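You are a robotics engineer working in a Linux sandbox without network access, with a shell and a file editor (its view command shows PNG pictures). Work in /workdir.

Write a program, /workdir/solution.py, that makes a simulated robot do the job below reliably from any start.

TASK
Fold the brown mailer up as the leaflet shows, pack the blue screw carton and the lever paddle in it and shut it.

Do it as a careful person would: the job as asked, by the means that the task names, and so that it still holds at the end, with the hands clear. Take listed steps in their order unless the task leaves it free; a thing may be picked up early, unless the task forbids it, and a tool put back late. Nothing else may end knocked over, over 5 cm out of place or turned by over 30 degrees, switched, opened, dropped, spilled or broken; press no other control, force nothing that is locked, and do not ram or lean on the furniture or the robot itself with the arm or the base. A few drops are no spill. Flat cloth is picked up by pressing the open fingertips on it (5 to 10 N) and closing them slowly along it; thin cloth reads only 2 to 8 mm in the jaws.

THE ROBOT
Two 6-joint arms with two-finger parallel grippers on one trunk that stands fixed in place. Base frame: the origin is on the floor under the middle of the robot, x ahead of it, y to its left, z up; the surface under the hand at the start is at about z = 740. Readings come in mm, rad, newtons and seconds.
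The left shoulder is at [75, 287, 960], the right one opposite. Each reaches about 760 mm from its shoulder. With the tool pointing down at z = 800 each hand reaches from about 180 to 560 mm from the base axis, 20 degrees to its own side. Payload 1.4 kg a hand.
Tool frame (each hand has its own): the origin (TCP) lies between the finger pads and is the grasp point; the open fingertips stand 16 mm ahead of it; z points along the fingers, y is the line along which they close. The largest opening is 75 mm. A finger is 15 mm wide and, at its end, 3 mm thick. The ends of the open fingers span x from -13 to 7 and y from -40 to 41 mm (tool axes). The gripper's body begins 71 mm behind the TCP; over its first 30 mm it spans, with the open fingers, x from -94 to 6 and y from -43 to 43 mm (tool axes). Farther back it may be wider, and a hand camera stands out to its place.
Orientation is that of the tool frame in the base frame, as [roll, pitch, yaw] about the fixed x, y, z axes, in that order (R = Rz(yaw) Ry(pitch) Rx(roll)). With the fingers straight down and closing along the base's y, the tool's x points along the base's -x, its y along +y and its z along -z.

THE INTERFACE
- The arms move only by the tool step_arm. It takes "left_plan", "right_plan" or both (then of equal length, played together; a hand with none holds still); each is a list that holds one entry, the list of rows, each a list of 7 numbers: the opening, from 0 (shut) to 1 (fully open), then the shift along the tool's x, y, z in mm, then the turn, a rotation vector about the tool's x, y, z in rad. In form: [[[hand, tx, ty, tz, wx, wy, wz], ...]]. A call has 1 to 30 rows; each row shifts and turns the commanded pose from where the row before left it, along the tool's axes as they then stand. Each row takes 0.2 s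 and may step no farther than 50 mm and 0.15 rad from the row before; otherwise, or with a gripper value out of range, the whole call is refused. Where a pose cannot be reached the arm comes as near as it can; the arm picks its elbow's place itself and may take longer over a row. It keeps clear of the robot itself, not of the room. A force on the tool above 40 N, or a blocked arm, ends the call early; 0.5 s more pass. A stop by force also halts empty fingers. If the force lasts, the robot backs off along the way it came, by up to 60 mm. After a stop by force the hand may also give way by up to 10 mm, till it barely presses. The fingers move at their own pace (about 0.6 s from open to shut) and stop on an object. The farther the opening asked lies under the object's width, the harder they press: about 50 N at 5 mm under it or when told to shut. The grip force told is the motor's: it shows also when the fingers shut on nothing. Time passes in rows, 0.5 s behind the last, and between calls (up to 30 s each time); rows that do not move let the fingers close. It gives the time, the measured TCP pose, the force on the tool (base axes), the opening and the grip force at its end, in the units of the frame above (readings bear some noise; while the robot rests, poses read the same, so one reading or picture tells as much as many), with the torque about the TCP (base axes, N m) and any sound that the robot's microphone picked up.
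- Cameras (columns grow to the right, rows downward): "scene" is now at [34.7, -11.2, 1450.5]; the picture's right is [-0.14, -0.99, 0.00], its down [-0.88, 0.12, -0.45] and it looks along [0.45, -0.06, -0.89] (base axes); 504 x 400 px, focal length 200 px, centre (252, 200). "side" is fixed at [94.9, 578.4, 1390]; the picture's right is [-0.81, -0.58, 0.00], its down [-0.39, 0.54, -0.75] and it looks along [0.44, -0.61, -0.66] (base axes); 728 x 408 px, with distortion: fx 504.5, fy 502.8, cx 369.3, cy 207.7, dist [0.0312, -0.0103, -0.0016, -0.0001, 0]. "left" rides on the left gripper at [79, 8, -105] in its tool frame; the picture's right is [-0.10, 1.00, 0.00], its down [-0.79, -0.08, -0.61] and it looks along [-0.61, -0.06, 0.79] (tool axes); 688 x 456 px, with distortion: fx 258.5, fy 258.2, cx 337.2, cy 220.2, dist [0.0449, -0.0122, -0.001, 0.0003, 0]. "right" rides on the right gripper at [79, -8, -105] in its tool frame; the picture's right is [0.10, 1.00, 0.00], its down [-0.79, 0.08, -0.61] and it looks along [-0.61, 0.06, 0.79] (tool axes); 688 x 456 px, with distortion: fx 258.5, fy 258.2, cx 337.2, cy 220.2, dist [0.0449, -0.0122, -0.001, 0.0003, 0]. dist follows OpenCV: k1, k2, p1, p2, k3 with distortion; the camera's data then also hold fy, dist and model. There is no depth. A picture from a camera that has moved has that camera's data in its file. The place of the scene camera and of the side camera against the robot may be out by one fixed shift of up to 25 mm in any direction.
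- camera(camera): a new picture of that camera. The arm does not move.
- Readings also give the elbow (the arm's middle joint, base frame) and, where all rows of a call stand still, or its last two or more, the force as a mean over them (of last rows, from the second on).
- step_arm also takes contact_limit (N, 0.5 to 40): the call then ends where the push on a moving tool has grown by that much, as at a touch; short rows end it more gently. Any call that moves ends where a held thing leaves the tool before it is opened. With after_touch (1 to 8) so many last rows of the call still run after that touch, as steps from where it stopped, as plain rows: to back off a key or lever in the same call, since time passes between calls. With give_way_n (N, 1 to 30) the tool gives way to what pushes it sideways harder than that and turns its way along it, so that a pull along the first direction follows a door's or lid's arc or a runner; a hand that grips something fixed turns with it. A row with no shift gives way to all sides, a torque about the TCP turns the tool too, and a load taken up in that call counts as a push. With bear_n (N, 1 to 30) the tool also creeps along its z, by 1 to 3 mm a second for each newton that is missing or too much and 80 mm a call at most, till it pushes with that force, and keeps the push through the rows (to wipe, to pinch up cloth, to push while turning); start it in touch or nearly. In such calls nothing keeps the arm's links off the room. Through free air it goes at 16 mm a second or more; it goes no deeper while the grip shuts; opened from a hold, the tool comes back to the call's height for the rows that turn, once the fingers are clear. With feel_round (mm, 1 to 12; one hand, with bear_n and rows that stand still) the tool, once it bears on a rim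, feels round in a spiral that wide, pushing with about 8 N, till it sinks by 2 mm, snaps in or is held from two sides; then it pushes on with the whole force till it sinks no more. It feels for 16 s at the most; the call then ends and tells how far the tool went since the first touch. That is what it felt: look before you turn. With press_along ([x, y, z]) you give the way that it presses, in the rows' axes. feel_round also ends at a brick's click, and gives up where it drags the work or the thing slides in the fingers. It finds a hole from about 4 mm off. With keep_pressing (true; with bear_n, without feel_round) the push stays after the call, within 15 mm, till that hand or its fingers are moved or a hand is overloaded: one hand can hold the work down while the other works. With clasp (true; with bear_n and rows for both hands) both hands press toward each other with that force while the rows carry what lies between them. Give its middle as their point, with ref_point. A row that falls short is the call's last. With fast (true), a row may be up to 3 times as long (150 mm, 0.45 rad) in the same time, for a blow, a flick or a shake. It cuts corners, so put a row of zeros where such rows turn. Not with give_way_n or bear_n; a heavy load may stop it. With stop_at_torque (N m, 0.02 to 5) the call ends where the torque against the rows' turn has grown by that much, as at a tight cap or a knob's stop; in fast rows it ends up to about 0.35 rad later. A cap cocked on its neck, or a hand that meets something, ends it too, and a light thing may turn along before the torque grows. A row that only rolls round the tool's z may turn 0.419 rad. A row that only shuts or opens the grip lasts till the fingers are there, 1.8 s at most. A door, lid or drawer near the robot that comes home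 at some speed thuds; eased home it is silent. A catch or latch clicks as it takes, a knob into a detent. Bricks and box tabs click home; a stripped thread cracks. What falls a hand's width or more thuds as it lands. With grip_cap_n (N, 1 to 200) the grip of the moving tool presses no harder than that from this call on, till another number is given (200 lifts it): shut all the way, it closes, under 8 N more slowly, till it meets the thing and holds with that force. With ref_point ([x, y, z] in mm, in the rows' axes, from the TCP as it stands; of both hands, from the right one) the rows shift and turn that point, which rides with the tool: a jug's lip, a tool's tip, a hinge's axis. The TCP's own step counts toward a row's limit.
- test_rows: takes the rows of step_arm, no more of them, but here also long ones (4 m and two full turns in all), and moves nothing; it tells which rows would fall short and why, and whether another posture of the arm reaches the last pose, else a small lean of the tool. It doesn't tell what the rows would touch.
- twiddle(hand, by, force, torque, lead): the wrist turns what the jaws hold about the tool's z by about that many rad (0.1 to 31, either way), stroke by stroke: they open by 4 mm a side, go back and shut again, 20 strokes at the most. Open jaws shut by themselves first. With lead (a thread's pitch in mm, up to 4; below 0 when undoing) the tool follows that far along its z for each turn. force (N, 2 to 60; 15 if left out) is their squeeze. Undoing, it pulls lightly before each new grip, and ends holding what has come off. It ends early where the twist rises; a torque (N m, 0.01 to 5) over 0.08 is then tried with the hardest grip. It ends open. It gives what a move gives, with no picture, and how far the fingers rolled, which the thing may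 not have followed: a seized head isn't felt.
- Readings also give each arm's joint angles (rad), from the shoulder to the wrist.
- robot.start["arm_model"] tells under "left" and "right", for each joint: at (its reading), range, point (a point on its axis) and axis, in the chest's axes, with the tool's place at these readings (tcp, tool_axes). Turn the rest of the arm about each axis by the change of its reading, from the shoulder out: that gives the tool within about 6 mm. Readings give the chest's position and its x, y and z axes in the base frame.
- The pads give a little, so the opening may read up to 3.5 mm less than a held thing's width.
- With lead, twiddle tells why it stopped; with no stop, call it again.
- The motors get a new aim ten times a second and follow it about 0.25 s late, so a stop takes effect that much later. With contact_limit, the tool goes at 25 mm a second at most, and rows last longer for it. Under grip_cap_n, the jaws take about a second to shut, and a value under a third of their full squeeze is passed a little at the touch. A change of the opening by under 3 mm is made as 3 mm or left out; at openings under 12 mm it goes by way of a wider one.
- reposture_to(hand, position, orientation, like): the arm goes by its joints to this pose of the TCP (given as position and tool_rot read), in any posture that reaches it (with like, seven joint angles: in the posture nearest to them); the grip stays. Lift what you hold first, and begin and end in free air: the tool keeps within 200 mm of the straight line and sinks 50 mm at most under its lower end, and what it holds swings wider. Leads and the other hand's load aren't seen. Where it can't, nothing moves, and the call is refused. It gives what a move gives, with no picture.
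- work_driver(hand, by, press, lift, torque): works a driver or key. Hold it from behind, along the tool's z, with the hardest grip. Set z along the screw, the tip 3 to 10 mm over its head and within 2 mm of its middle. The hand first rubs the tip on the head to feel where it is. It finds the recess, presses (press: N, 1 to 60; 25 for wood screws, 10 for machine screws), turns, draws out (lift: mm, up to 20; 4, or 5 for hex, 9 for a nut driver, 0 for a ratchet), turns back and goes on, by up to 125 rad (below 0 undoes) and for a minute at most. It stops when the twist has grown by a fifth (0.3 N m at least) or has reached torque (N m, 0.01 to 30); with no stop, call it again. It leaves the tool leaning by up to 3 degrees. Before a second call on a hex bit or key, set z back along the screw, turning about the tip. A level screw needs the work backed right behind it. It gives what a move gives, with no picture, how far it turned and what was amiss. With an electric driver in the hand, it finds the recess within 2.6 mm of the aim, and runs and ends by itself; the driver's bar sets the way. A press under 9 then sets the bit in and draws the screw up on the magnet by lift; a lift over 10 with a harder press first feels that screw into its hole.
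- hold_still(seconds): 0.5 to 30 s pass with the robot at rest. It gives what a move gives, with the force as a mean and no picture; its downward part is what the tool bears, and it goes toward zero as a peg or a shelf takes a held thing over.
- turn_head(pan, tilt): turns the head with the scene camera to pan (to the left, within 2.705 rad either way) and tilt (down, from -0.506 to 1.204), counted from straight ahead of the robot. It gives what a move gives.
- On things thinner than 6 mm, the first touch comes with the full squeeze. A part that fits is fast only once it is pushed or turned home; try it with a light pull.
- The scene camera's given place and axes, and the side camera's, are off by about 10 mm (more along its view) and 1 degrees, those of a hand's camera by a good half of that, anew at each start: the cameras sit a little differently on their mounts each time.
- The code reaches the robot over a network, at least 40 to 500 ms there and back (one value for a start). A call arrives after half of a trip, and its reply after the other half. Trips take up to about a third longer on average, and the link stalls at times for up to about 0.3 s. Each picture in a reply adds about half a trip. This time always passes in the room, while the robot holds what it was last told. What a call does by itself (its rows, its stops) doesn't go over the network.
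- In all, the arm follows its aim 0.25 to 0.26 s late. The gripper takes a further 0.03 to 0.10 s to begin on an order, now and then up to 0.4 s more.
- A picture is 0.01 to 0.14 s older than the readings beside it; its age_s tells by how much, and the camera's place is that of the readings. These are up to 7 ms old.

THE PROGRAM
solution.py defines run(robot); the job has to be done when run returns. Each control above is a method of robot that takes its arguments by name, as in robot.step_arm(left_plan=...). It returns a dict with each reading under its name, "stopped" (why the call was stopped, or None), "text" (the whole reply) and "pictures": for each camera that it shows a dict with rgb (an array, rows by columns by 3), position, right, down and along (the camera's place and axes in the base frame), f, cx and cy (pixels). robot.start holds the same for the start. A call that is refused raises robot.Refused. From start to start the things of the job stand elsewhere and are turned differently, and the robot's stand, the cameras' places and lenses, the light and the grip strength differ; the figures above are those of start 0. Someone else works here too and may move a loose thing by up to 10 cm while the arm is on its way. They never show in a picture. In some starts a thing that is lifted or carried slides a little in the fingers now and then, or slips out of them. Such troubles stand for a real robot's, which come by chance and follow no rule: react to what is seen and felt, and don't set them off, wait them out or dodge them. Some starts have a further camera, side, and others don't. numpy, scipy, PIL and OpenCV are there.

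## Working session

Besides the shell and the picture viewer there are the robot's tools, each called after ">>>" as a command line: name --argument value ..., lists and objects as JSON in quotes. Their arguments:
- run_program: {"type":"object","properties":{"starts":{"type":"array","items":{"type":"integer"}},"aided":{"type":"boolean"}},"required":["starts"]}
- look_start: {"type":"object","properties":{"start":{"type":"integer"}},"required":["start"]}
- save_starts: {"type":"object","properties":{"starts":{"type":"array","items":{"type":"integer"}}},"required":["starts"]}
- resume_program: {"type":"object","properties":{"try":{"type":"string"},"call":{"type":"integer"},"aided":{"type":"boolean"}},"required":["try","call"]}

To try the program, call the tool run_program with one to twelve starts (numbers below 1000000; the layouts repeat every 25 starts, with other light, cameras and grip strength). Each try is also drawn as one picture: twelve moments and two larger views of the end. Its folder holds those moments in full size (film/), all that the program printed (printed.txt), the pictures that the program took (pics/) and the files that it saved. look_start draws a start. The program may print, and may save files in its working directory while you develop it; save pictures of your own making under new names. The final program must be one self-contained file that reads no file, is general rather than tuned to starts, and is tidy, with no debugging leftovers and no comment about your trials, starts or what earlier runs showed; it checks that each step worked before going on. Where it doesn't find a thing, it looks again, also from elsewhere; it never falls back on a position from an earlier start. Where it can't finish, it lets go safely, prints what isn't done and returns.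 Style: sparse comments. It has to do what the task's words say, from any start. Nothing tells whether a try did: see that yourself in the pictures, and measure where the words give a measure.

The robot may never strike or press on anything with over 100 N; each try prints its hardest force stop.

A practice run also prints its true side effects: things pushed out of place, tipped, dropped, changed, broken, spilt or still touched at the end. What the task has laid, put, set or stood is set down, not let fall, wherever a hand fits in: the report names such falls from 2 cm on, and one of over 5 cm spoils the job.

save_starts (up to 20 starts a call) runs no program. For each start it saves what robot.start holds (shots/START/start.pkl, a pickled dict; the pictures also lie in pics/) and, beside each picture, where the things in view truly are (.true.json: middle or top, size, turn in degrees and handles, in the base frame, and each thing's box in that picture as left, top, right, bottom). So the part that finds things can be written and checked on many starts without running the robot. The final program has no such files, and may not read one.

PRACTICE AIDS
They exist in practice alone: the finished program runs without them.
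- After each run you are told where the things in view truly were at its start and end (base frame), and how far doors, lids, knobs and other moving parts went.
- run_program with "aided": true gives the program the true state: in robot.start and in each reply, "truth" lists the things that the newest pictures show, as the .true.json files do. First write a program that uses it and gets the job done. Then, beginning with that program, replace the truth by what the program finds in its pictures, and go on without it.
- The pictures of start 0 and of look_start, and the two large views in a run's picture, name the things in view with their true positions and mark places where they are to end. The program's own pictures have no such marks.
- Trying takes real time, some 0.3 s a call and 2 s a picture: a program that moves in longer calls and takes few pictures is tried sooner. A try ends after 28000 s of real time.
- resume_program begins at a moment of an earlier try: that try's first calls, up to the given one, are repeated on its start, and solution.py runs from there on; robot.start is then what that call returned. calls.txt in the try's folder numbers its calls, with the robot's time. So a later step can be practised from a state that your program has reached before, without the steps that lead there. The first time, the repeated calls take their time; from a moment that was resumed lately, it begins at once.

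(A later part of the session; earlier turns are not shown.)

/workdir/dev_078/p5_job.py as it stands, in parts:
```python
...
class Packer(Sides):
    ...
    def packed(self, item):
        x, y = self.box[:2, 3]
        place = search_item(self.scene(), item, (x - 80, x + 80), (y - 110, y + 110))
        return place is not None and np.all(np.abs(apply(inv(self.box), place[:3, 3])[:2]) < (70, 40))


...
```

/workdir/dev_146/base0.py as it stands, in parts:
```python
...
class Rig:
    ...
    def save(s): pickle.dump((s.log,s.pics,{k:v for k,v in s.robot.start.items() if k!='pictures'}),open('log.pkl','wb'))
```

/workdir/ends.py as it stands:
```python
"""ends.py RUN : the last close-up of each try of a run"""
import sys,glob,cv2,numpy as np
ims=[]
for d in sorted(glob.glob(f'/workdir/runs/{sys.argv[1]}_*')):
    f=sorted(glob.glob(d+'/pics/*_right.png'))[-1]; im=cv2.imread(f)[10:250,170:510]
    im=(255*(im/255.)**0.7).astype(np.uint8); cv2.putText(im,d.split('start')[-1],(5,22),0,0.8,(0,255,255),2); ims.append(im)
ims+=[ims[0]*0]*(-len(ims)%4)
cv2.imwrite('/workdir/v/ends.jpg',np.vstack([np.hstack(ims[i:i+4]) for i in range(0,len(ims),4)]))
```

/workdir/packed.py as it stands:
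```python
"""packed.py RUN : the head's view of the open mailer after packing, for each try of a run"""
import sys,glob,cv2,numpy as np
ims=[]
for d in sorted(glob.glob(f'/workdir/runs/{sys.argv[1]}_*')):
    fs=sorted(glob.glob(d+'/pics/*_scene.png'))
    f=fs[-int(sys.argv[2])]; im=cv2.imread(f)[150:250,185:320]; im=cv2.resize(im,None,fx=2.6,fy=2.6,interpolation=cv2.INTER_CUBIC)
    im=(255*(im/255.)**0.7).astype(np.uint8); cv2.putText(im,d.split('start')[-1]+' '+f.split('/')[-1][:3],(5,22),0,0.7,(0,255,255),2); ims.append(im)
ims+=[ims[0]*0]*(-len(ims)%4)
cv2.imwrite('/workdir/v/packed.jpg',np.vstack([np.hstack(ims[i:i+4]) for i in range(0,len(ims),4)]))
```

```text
truly, at the end (base frame, mm): brown mailer middle [482.0, -18.0, 741.0], turned -86.0 degrees; blue screw carton middle [482.0, 17.0, 753.0], turned -179.0 degrees; brown mailer inside top [486.0, -17.0, 743.0], turned -86.0 degrees; lever paddle middle [489.0, -52.0, 751.0], turned -178.0 degrees; brown mailer right front ear middle [456.0, -109.0, 773.0], turned to 89.5 degrees (shut 90.0, open 0.0); brown mailer right wall top middle [488.0, -108.0, 807.0], turned to 88.0 degrees (shut 90.0, open 0.0); brown mailer right outer wall middle [488.0, -111.0, 774.0], turned to 89.6 degrees (shut 90.0, open 0.0)
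truly, parts that move: brown mailer tuck flap turns from 90 (shut) to 0 (open) degrees: -0 at the start, -0 to 123.5 on the way, 88.1 at the end; brown mailer lid turns from 90 (shut) to 0 (open) degrees: -0 at the start, -41.2 to 91.5 on the way, 91.5 at the end; brown mailer right lid wing turns from 90 (shut) to 0 (open) degrees: 0 at the start, -0.6 to 172 on the way, 103.1 at the end; brown mailer left lid wing turns from 90 (shut) to 0 (open) degrees: 0 at the start, -0.5 to 172 on the way, 103.2 at the end; brown mailer back wall turns from 90 (shut) to 0 (open) degrees: -0 at the start, -0 to 147.4 on the way, 90.9 at the end; brown mailer right back ear turns from 90 (shut) to 0 (open) degrees: 0 at the start, -29.3 to 167.5 on the way, 89.5 at the end; brown mailer left back ear turns from 90 (shut) to 0 (open) degrees: 0 at the start, -29.3 to 170.8 on the way, 89.5 at the end; brown mailer right outer wall turns from 90 (shut) to 0 (open) degrees: -0 at the start, -0.4 to 90.4 on the way, 89.6 at the end
Trouble while trying to pack the screw carton: the hand has lost its load
The mailer is folded, packed and shut.

start 211: the program ran to its end; ended at 865 s after 473 calls; force stops 0; side effects: none; picture: runs/148_start211/film.png
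truly, at the start (base frame, mm): brown mailer middle [441.0, 53.0, 741.0], turned -54.0 degrees; blue screw carton middle [494.0, 451.0, 750.0], turned -24.0 degrees; brown mailer inside top [445.0, 55.0, 743.0], turned -54.0 degrees; lever paddle middle [436.0, -191.0, 748.0], turned -34.0 degrees; brown mailer left inner wall middle [325.0, 211.0, 741.0], turned to -0.0 degrees (shut 90.0, open 0.0); brown mailer left wall top middle [345.0, 183.0, 741.0], turned to -0.0 degrees (shut 90.0, open 0.0); brown mailer left outer wall middle [367.0, 154.0, 741.0], turned to -0.0 degrees (shut 90.0, open 0.0); brown mailer left back ear middle [444.0, 197.0, 741.0], turned to 0.0 degrees (shut 90.0, open 0.0); brown mailer left front ear middle [303.0, 93.0, 741.0], turned to -0.0 degrees (shut 90.0, open 0.0); brown mailer left lid wing middle [521.0, 243.0, 741.0], turned to 0.0 degrees (shut 90.0, open 0.0); brown mailer back wall middle [513.0, 105.0, 741.0], turned to -0.0 degrees (shut 90.0, open 0.0); brown mailer front wall middle [370.0, 0.0, 741.0], turned to 0.0 degrees (shut 90.0, open 0.0); brown mailer lid middle [584.0, 157.0, 741.0], turned to -0.0 degrees (shut 90.0, open 0.0); brown mailer tuck flap middle [651.0, 207.0, 741.0], turned to -0.0 degrees (shut 90.0, open 0.0); brown mailer right back ear middle [580.0, 12.0, 741.0], turned to 0.0 degrees (shut 90.0, open 0.0); brown mailer right outer wall middle [516.0, -49.0, 741.0], turned to -0.0 degrees (shut 90.0, open 0.0)
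truly, at the end (base frame, mm): brown mailer middle [468.0, 8.0, 741.0], turned -83.0 degrees; blue screw carton middle [459.0, 45.0, 753.0], turned 6.0 degrees; brown mailer inside top [472.0, 8.0, 743.0], turned -83.0 degrees; lever paddle middle [475.0, -31.0, 751.0], turned 6.0 degrees; brown mailer left wall top middle [458.0, 97.0, 807.0], turned to 90.0 degrees (shut 90.0, open 0.0); brown mailer left front ear middle [426.0, 93.0, 773.0], turned to 89.5 degrees (shut 90.0, open 0.0); brown mailer left outer wall middle [457.0, 101.0, 774.0], turned to 89.6 degrees (shut 90.0, open 0.0); brown mailer left inner wall middle [458.0, 94.0, 775.0], turned to 89.3 degrees (shut 90.0, open 0.0)
truly, parts that move: brown mailer left inner wall turns from 90 (shut) to 0 (open) degrees: -0 at the start, -0 to 110.3 on the way, 89.3 at the end; brown mailer left wall top turns from 90 (shut) to 0 (open) degrees: -0 at the start, -0.1 to 90.6 on the way, 90 at the end; brown mailer left outer wall turns from 90 (shut) to 0 (open) degrees: -0 at the start, -0.2 to 90.7 on the way, 89.6 at the end; brown mailer left back ear turns from 90 (shut) to 0 (open) degrees: 0 at the start, -32.5 to 170.8 on the way, 89.5 at the end; brown mailer left front ear turns from 90 (shut) to 0 (open) degrees: -0 at the start, -68.1 to 153.7 on the way, 89.5 at the end; brown mailer left lid wing turns from 90 (shut) to 0 (open) degrees: 0 at the start, -1.8 to 172 on the way, 103.2 at the end; brown mailer back wall turns from 90 (shut) to 0 (open) degrees: -0 at the start, -0 to 148.2 on the way, 90.9 at the end; brown mailer front wall turns from 90 (shut) to 0 (open) degrees: 0 at the start, 0 to 158 on the way, 89.3 at the end
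The mailer is folded, packed and shut.

start 212: the program ran to its end; ended at 999 s after 548 calls; force stops 0; side effects: none; picture: runs/148_start212/film.png
truly, at the start (base frame, mm): brown mailer middle [435.0, 82.0, 741.0], turned -103.0 degrees; blue screw carton middle [395.0, 345.0, 750.0], turned -47.0 degrees; brown mailer inside top [439.0, 81.0, 743.0], turned -103.0 degrees; lever paddle middle [666.0, -159.0, 748.0], turned -92.0 degrees; brown mailer left front ear middle [376.0, 214.0, 741.0], turned to -0.0 degrees (shut 90.0, open 0.0); brown mailer left wall top middle [472.0, 239.0, 741.0], turned to 0.0 degrees (shut 90.0, open 0.0); brown mailer left outer wall middle [464.0, 204.0, 741.0], turned to -0.0 degrees (shut 90.0, open 0.0); brown mailer left inner wall middle [480.0, 274.0, 741.0], turned to 0.0 degrees (shut 90.0, open 0.0); brown mailer front wall middle [348.0, 102.0, 741.0], turned to 0.0 degrees (shut 90.0, open 0.0); brown mailer left back ear middle [547.0, 174.0, 741.0], turned to 0.0 degrees (shut 90.0, open 0.0); brown mailer right front ear middle [323.0, -10.0, 741.0], turned to -0.0 degrees (shut 90.0, open 0.0); brown mailer back wall middle [522.0, 61.0, 741.0], turned to -0.0 degrees (shut 90.0, open 0.0); brown mailer right outer wall middle [406.0, -41.0, 741.0], turned to -0.0 degrees (shut 90.0, open 0.0); brown mailer left lid wing middle [631.0, 144.0, 741.0], turned to 0.0 degrees (shut 90.0, open 0.0); brown mailer right inner wall middle [389.0, -110.0, 741.0], turned to 0.0 degrees (shut 90.0, open 0.0); brown mailer right wall top middle [398.0, -76.0, 741.0], turned to 0.0 degrees (shut 90.0, open 0.0)
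truly, at the end (base frame, mm): brown mailer middle [493.0, -23.0, 741.0], turned -86.0 degrees; blue screw carton middle [492.0, 10.0, 753.0], turned 1.0 degrees; brown mailer inside top [497.0, -23.0, 743.0], turned -86.0 degrees; lever paddle middle [496.0, -61.0, 751.0], turned -176.0 degrees; brown mailer right front ear middle [467.0, -115.0, 773.0], turned to 89.5 degrees (shut 90.0, open 0.0); brown mailer right wall top middle [499.0, -113.0, 807.0], turned to 88.5 degrees (shut 90.0, open 0.0)
truly, parts that move: brown mailer left front ear turns from 90 (shut) to 0 (open) degrees: -0 at the start, -63.3 to 155.5 on the way, 89.5 at the end; brown mailer left wall top turns from 90 (shut) to 0 (open) degrees: 0 at the start, -0.9 to 90 on the way, 89 at the end; brown mailer left outer wall turns from 90 (shut) to 0 (open) degrees: -0 at the start, -0.5 to 90.7 on the way, 89.6 at the end; brown mailer left inner wall turns from 90 (shut) to 0 (open) degrees: 0 at the start, 0 to 116.8 on the way, 90.4 at the end; brown mailer front wall turns from 90 (shut) to 0 (open) degrees: 0 at the start, 0 to 158.3 on the way, 89.3 at the end; brown mailer left back ear turns from 90 (shut) to 0 (open) degrees: 0 at the start, -28.3 to 169.1 on the way, 89.5 at the end; brown mailer right front ear turns from 90 (shut) to 0 (open) degrees: -0 at the start, -68.6 to 153.7 on the way, 89.5 at the end; brown mailer back wall turns from 90 (shut) to 0 (open) degrees: -0 at the start, -0 to 147.3 on the way, 90.9 at the end
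Trouble while trying to roll the left side: the side flap stays flat
The mailer is folded, packed and shut.

start 213: the program ran to its end; ended at 1044 s after 527 calls; force stops 0; side effects: none; picture: runs/148_start213/film.png
truly, at the start (base frame, mm): brown mailer middle [447.0, -45.0, 741.0], turned -145.0 degrees; blue screw carton middle [396.0, 209.0, 750.0], turned 31.0 degrees; brown mailer inside top [449.0, -48.0, 743.0], turned -145.0 degrees; lever paddle middle [280.0, -260.0, 748.0], turned -26.0 degrees; brown mailer front wall middle [395.0, 27.0, 741.0], turned to 0.0 degrees (shut 90.0, open 0.0); brown mailer right front ear middle [302.0, -40.0, 741.0], turned to -0.0 degrees (shut 90.0, open 0.0); brown mailer left front ear middle [490.0, 93.0, 741.0], turned to -0.0 degrees (shut 90.0, open 0.0); brown mailer right inner wall middle [286.0, -159.0, 741.0], turned to 0.0 degrees (shut 90.0, open 0.0); brown mailer right wall top middle [314.0, -139.0, 741.0], turned to 0.0 degrees (shut 90.0, open 0.0); brown mailer right outer wall middle [344.0, -118.0, 741.0], turned to -0.0 degrees (shut 90.0, open 0.0); brown mailer right back ear middle [403.0, -183.0, 741.0], turned to 0.0 degrees (shut 90.0, open 0.0); brown mailer left outer wall middle [549.0, 28.0, 741.0], turned to -0.0 degrees (shut 90.0, open 0.0); brown mailer left wall top middle [579.0, 48.0, 741.0], turned to 0.0 degrees (shut 90.0, open 0.0); brown mailer right lid wing middle [462.0, -250.0, 741.0], turned to 0.0 degrees (shut 90.0, open 0.0); brown mailer back wall middle [498.0, -118.0, 741.0], turned to -0.0 degrees (shut 90.0, open 0.0); brown mailer left inner wall middle [607.0, 69.0, 741.0], turned to 0.0 degrees (shut 90.0, open 0.0)
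truly, at the end (base frame, mm): brown mailer middle [480.0, -19.0, 741.0], turned -85.0 degrees; blue screw carton middle [482.0, 14.0, 753.0], turned 4.0 degrees; brown mailer inside top [484.0, -19.0, 743.0], turned -85.0 degrees; lever paddle middle [489.0, -50.0, 751.0], turned -5.0 degrees; brown mailer right front ear middle [455.0, -111.0, 773.0], turned to 89.5 degrees (shut 90.0, open 0.0); brown mailer right wall top middle [487.0, -109.0, 807.0], turned to 89.2 degrees (shut 90.0, open 0.0)
truly, parts that move: brown mailer front wall turns from 90 (shut) to 0 (open) degrees: 0 at the start, 0 to 157.6 on the way, 89.3 at the end; brown mailer right front ear turns from 90 (shut) to 0 (open) degrees: -0 at the start, -66.8 to 156.9 on the way, 89.5 at the end; brown mailer left front ear turns from 90 (shut) to 0 (open) degrees: -0 at the start, -60.4 to 153.7 on the way, 89.5 at the end; brown mailer right inner wall turns from 90 (shut) to 0 (open) degrees: 0 at the start, 0 to 112.4 on the way, 90.1 at the end; brown mailer right wall top turns from 90 (shut) to 0 (open) degrees: 0 at the start, 0 to 90.6 on the way, 89.2 at the end; brown mailer right outer wall turns from 90 (shut) to 0 (open) degrees: -0 at the start, -0.1 to 90.4 on the way, 89.6 at the end; brown mailer right back ear turns from 90 (shut) to 0 (open) degrees: 0 at the start, -38.9 to 167.1 on the way, 89.5 at the end; brown mailer left outer wall turns from 90 (shut) to 0 (open) degrees: -0 at the start, -0.3 to 90.6 on the way, 89.6 at the end
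The mailer is folded, packed and shut.

start 214: the program ran to its end; ended at 986 s after 514 calls; force stops 0; side effects: none; picture: runs/148_start214/film.png
truly, at the start (base frame, mm): brown mailer middle [422.0, 19.0, 741.0], turned -109.0 degrees; blue screw carton middle [329.0, 334.0, 750.0], turned 147.0 degrees; brown mailer inside top [425.0, 18.0, 743.0], turned -109.0 degrees; lever paddle middle [480.0, -321.0, 748.0], turned 10.0 degrees; brown mailer left front ear middle [377.0, 157.0, 741.0], turned to -0.0 degrees (shut 90.0, open 0.0); brown mailer left outer wall middle [464.0, 138.0, 741.0], turned to -0.0 degrees (shut 90.0, open 0.0); brown mailer left wall top middle [476.0, 172.0, 741.0], turned to 0.0 degrees (shut 90.0, open 0.0); brown mailer left inner wall middle [487.0, 205.0, 741.0], turned to 0.0 degrees (shut 90.0, open 0.0); brown mailer front wall middle [338.0, 49.0, 741.0], turned to 0.0 degrees (shut 90.0, open 0.0); brown mailer left back ear middle [543.0, 98.0, 741.0], turned to 0.0 degrees (shut 90.0, open 0.0); brown mailer back wall middle [506.0, -10.0, 741.0], turned to -0.0 degrees (shut 90.0, open 0.0); brown mailer right front ear middle [301.0, -60.0, 741.0], turned to -0.0 degrees (shut 90.0, open 0.0); brown mailer right outer wall middle [380.0, -100.0, 741.0], turned to -0.0 degrees (shut 90.0, open 0.0); brown mailer left lid wing middle [623.0, 60.0, 741.0], turned to 0.0 degrees (shut 90.0, open 0.0); brown mailer right wall top middle [368.0, -133.0, 741.0], turned to 0.0 degrees (shut 90.0, open 0.0); brown mailer right back ear middle [466.0, -118.0, 741.0], turned to 0.0 degrees (shut 90.0, open 0.0)
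truly, at the end (base frame, mm): brown mailer middle [470.0, 3.0, 741.0], turned -81.0 degrees; blue screw carton middle [466.0, 40.0, 753.0], turned -172.0 degrees; lever paddle middle [479.0, -35.0, 751.0], turned 6.0 degrees; brown mailer left wall top middle [455.0, 92.0, 807.0], turned to 89.5 degrees (shut 90.0, open 0.0); brown mailer left front ear middle [424.0, 87.0, 773.0], turned to 89.5 degrees (shut 90.0, open 0.0); brown mailer left outer wall middle [455.0, 96.0, 774.0], turned to 89.6 degrees (shut 90.0, open 0.0)
truly, parts that move: brown mailer left front ear turns from 90 (shut) to 0 (open) degrees: -0 at the start, -61.6 to 155.3 on the way, 89.5 at the end; brown mailer left outer wall turns from 90 (shut) to 0 (open) degrees: -0 at the start, -0.1 to 90.7 on the way, 89.6 at the end; brown mailer left wall top turns from 90 (shut) to 0 (open) degrees: 0 at the start, -0.4 to 90.2 on the way, 89.5 at the end; brown mailer left inner wall turns from 90 (shut) to 0 (open) degrees: 0 at the start, -0.3 to 107.8 on the way, 89.9 at the end; brown mailer front wall turns from 90 (shut) to 0 (open) degrees: 0 at the start, 0 to 158.1 on the way, 89.3 at the end; brown mailer left back ear turns from 90 (shut) to 0 (open) degrees: 0 at the start, -34.1 to 172 on the way, 89.5 at the end; brown mailer back wall turns from 90 (shut) to 0 (open) degrees: -0 at the start, -0 to 148.6 on the way, 90.9 at the end; brown mailer right front ear turns from 90 (shut) to 0 (open) degrees: -0 at the start, -68.4 to 154.4 on the way, 89.5 at the end
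The mailer is folded, packed and shut.

start 215: the program ran to its end; ended at 1074 s after 534 calls; force stops 1, the hardest at 40 N; side effects: none; picture: runs/148_start215/film.png
truly, at the start (base frame, mm): brown mailer middle [395.0, 48.0, 741.0], turned -56.0 degrees; blue screw carton middle [311.0, 351.0, 750.0], turned -17.0 degrees; brown mailer inside top [398.0, 50.0, 743.0], turned -56.0 degrees; lever paddle middle [519.0, -405.0, 748.0], turned 100.0 degrees; brown mailer left outer wall middle [323.0, 152.0, 741.0], turned to -0.0 degrees (shut 90.0, open 0.0); brown mailer left wall top middle [303.0, 182.0, 741.0], turned to 0.0 degrees (shut 90.0, open 0.0); brown mailer left inner wall middle [283.0, 211.0, 741.0], turned to 0.0 degrees (shut 90.0, open 0.0); brown mailer left front ear middle [257.0, 93.0, 741.0], turned to -0.0 degrees (shut 90.0, open 0.0); brown mailer left back ear middle [402.0, 193.0, 741.0], turned to 0.0 degrees (shut 90.0, open 0.0); brown mailer front wall middle [321.0, -2.0, 741.0], turned to 0.0 degrees (shut 90.0, open 0.0); brown mailer back wall middle [468.0, 99.0, 741.0], turned to -0.0 degrees (shut 90.0, open 0.0); brown mailer left lid wing middle [480.0, 235.0, 741.0], turned to 0.0 degrees (shut 90.0, open 0.0); brown mailer lid middle [540.0, 148.0, 741.0], turned to -0.0 degrees (shut 90.0, open 0.0); brown mailer right front ear middle [387.0, -96.0, 741.0], turned to -0.0 degrees (shut 90.0, open 0.0); brown mailer right outer wall middle [466.0, -56.0, 741.0], turned to -0.0 degrees (shut 90.0, open 0.0); brown mailer right back ear middle [532.0, 3.0, 741.0], turned to 0.0 degrees (shut 90.0, open 0.0)
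truly, at the end (base frame, mm): brown mailer middle [469.0, -4.0, 741.0], turned -85.0 degrees; blue screw carton middle [466.0, 31.0, 753.0], turned 8.0 degrees; brown mailer inside top [473.0, -4.0, 743.0], turned -85.0 degrees; brown mailer right wall top middle [477.0, -94.0, 807.0], turned to 89.9 degrees (shut 90.0, open 0.0)
truly, parts that move: brown mailer left outer wall turns from 90 (shut) to 0 (open) degrees: -0 at the start, -0.5 to 90.5 on the way, 89.6 at the end; brown mailer left wall top turns from 90 (shut) to 0 (open) degrees: 0 at the start, -0.1 to 99.2 on the way, 89 at the end; brown mailer left inner wall turns from 90 (shut) to 0 (open) degrees: 0 at the start, -0.5 to 109.8 on the way, 90.4 at the end; brown mailer left front ear turns from 90 (shut) to 0 (open) degrees: -0 at the start, -66.3 to 154 on the way, 89.5 at the end; brown mailer left back ear turns from 90 (shut) to 0 (open) degrees: 0 at the start, -28.4 to 172 on the way, 89.5 at the end; brown mailer front wall turns from 90 (shut) to 0 (open) degrees: 0 at the start, 0 to 157.4 on the way, 89.3 at the end; brown mailer back wall turns from 90 (shut) to 0 (open) degrees: -0 at the start, -0 to 147.3 on the way, 90.9 at the end; brown mailer left lid wing turns from 90 (shut) to 0 (open) degrees: 0 at the start, -1.1 to 172 on the way, 103.2 at the end
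The mailer is folded, packed and shut.
```

```bash
cd /workdir && cmp solution.py solution_148.py && python ends.py 148 && python packed.py 148 16 && python - <<'E'
from PIL import Image
a,b=Image.open('v/ends.jpg'),Image.open('v/packed.jpg')
b=b.resize((a.size[0],int(b.size[1]*a.size[0]/b.size[0])))
s=Image.new('RGB',(a.size[0],a.size[1]+b.size[1])); s.paste(a,(0,0)); s.paste(b,(0,a.size[1])); s.save('v/both.jpg',quality=88); print(s.size)
E
timeout 500 python wedge.py 148 | cut -c1-110
```

```text
(1360, 1475)
148_start204 share 0.78 min 0.97 at 58 [1.  1.1 1.4 1.7 1.8 1.9 1.9 1.9 1.9 1.9 1.8]
148_start205 share 0.79 min 0.95 at 58 [1.  1.1 1.5 1.8 1.9 1.9 1.9 1.8 1.8 1.8 1.8]
148_start206 share 0.76 min 0.99 at 59 [1.  1.  1.2 1.6 1.9 2.  2.  2.  2.  2.  2. ]
148_start207 share 0.99 min 1.00 at 59 [1.  1.  1.3 1.7 1.9 1.9 2.  1.9 1.9 1.9 1.9]
148_start208 share 0.64 min 0.97 at 58 [1.  1.  1.4 1.8 1.9 1.9 1.9 2.  2.  1.9 1.9]
148_start209 share 0.77 min 1.00 at 58 [1.  1.1 1.3 1.6 1.8 1.9 1.9 1.9 1.9 1.9 1.8]
148_start210 share 0.79 min 1.01 at 59 [1.  1.  1.2 1.7 2.  2.1 2.1 2.1 2.1 2.1 2.1]
148_start211 share 0.91 min 0.96 at 58 [1.  1.  1.4 1.8 1.9 2.  2.  1.9 1.9 1.9 1.9]
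148_start212 share 0.87 min 0.98 at 61 [1.  1.  1.  1.4 1.9 2.1 2.1 2.1 2.1 2.1 2.1]
148_start213 share 0.81 min 0.97 at 58 [1.  1.  1.3 1.7 1.8 1.9 1.9 1.9 1.9 1.8 1.8]
148_start214 share 0.82 min 0.96 at 58 [1.  1.  1.4 1.8 1.9 1.9 1.9 1.9 1.9 1.9 1.9]
148_start215 share 0.73 min 0.98 at 59 [1.  1.  1.2 1.6 1.8 1.9 1.9 1.9 1.8 1.8 1.8]
```

View /workdir/v/both.jpg

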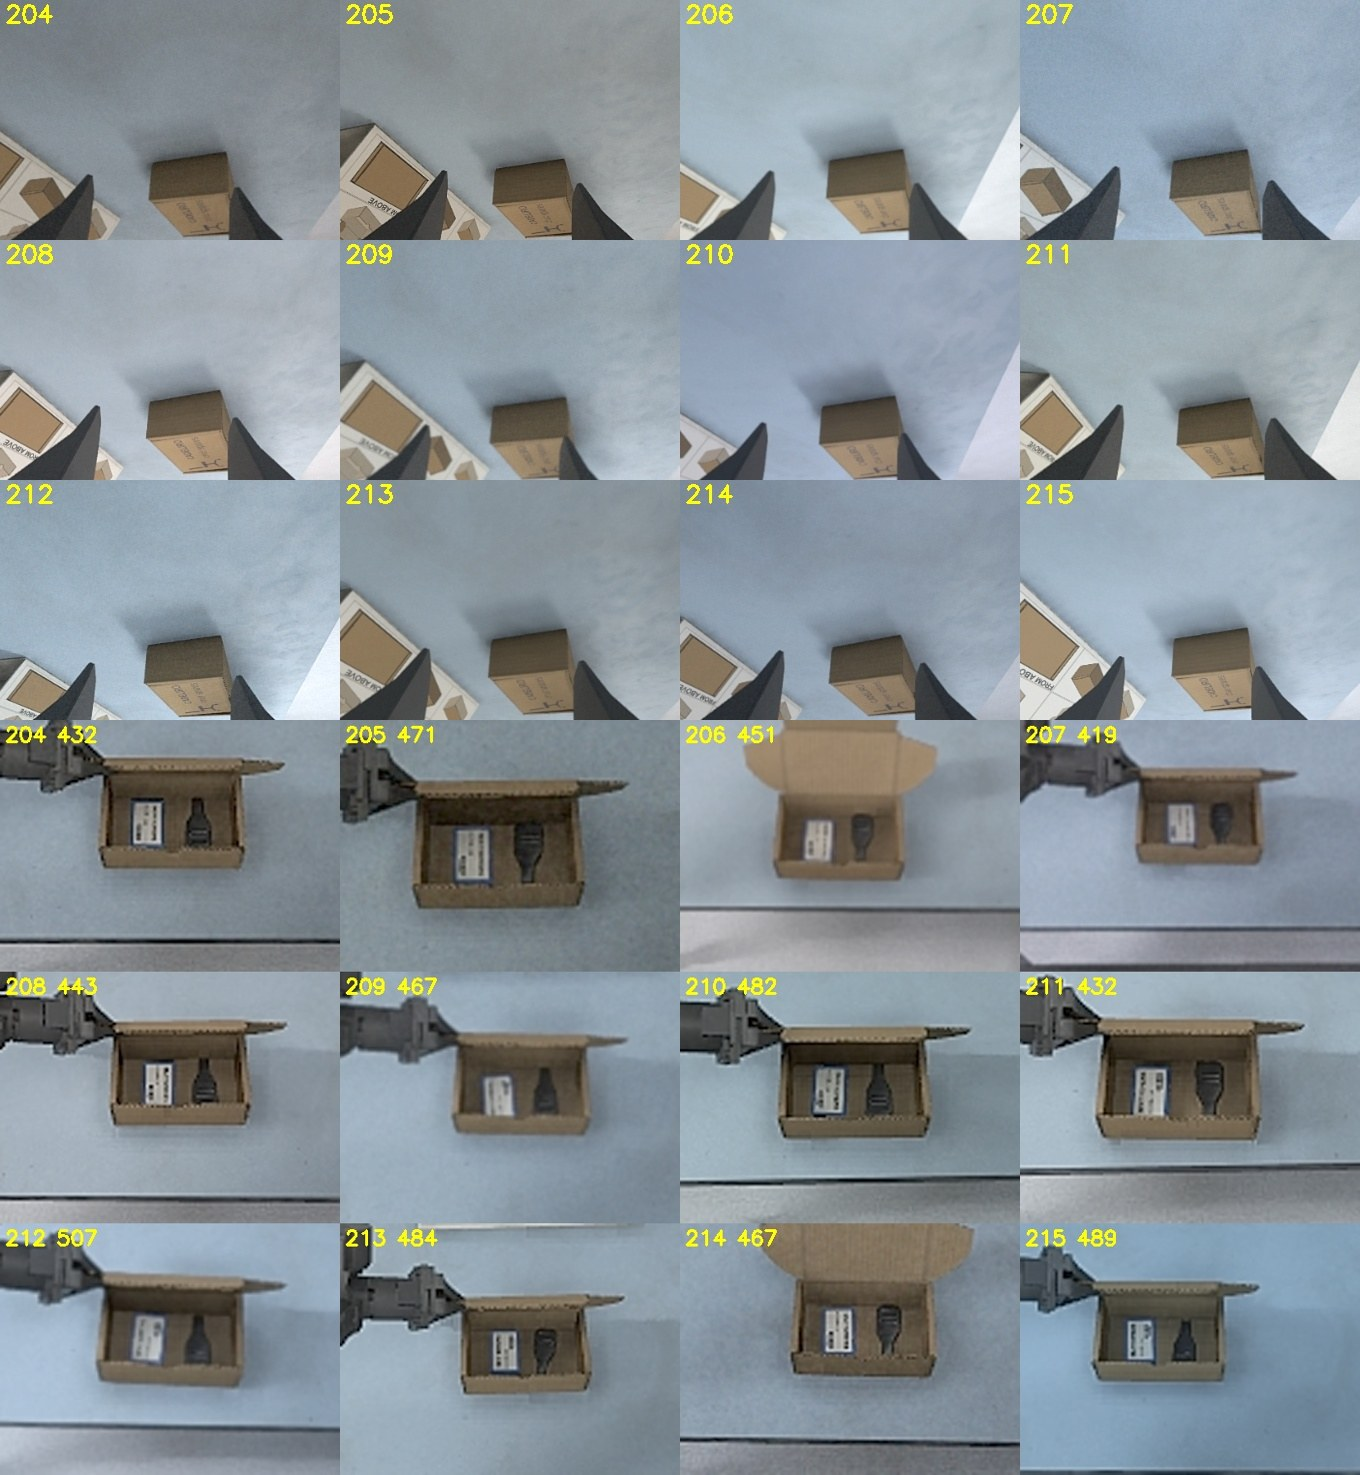

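```bash
cd /workdir && cmp solution.py solution_148.py && cmp solution.py runs/148_start215/solution.py && echo same && grep -nE "truth|open\(|pickle|imwrite|note\(|dbg\(|DRY|mark\(|report\(|/workdir|TODO|trial|start [0-9]" solution.py; grep -nE "^(import|from) " solution.py; grep -n "print(" solution.py; tail -22 solution.py
```

```text
same
2:import re
3:from collections import namedtuple
4:from contextlib import suppress
6:import cv2
7:import numpy as np
8:from scipy.optimize import least_squares
9:from scipy.spatial.transform import Rotation
1940:                print(f"Trouble while trying to {what}: {error}")
1988:        print(f"Stopped: {error}. Not done:", "; ".join(dict.fromkeys(step[0] for step in steps)))
1990:        print("The mailer is folded, packed and shut.")


WING_REST = 103  # degrees that a wing springs back to once it has been folded flat

# The front fingertip's way round the tuck flap's crease, laid out like SCOOP; the other fingertip ends on the lid.
RIDGE = [(32, 33, -136, 60, 15, 0, 0, 0), (16, 42, -136, 64, 15, 0, -1, 0.5), (1, 42, -134, 61, 15, 0, -3, 0),
         (-12, 38, -129, 50, 15, 0, -4.5, -0.5), (-22, 31, -123, 38, 15, 0, -4.5, 0.5)]


def run(robot):
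    job = Job(robot)
    steps = job.steps()
    try:
        while steps:
            job.ensure(*steps[0])
            steps.pop(0)
    except Exception as error:
        with suppress(Exception):
            job.let_all_go()
        print(f"Stopped: {error}. Not done:", "; ".join(dict.fromkeys(step[0] for step in steps)))
    else:
        print("The mailer is folded, packed and shut.")
```

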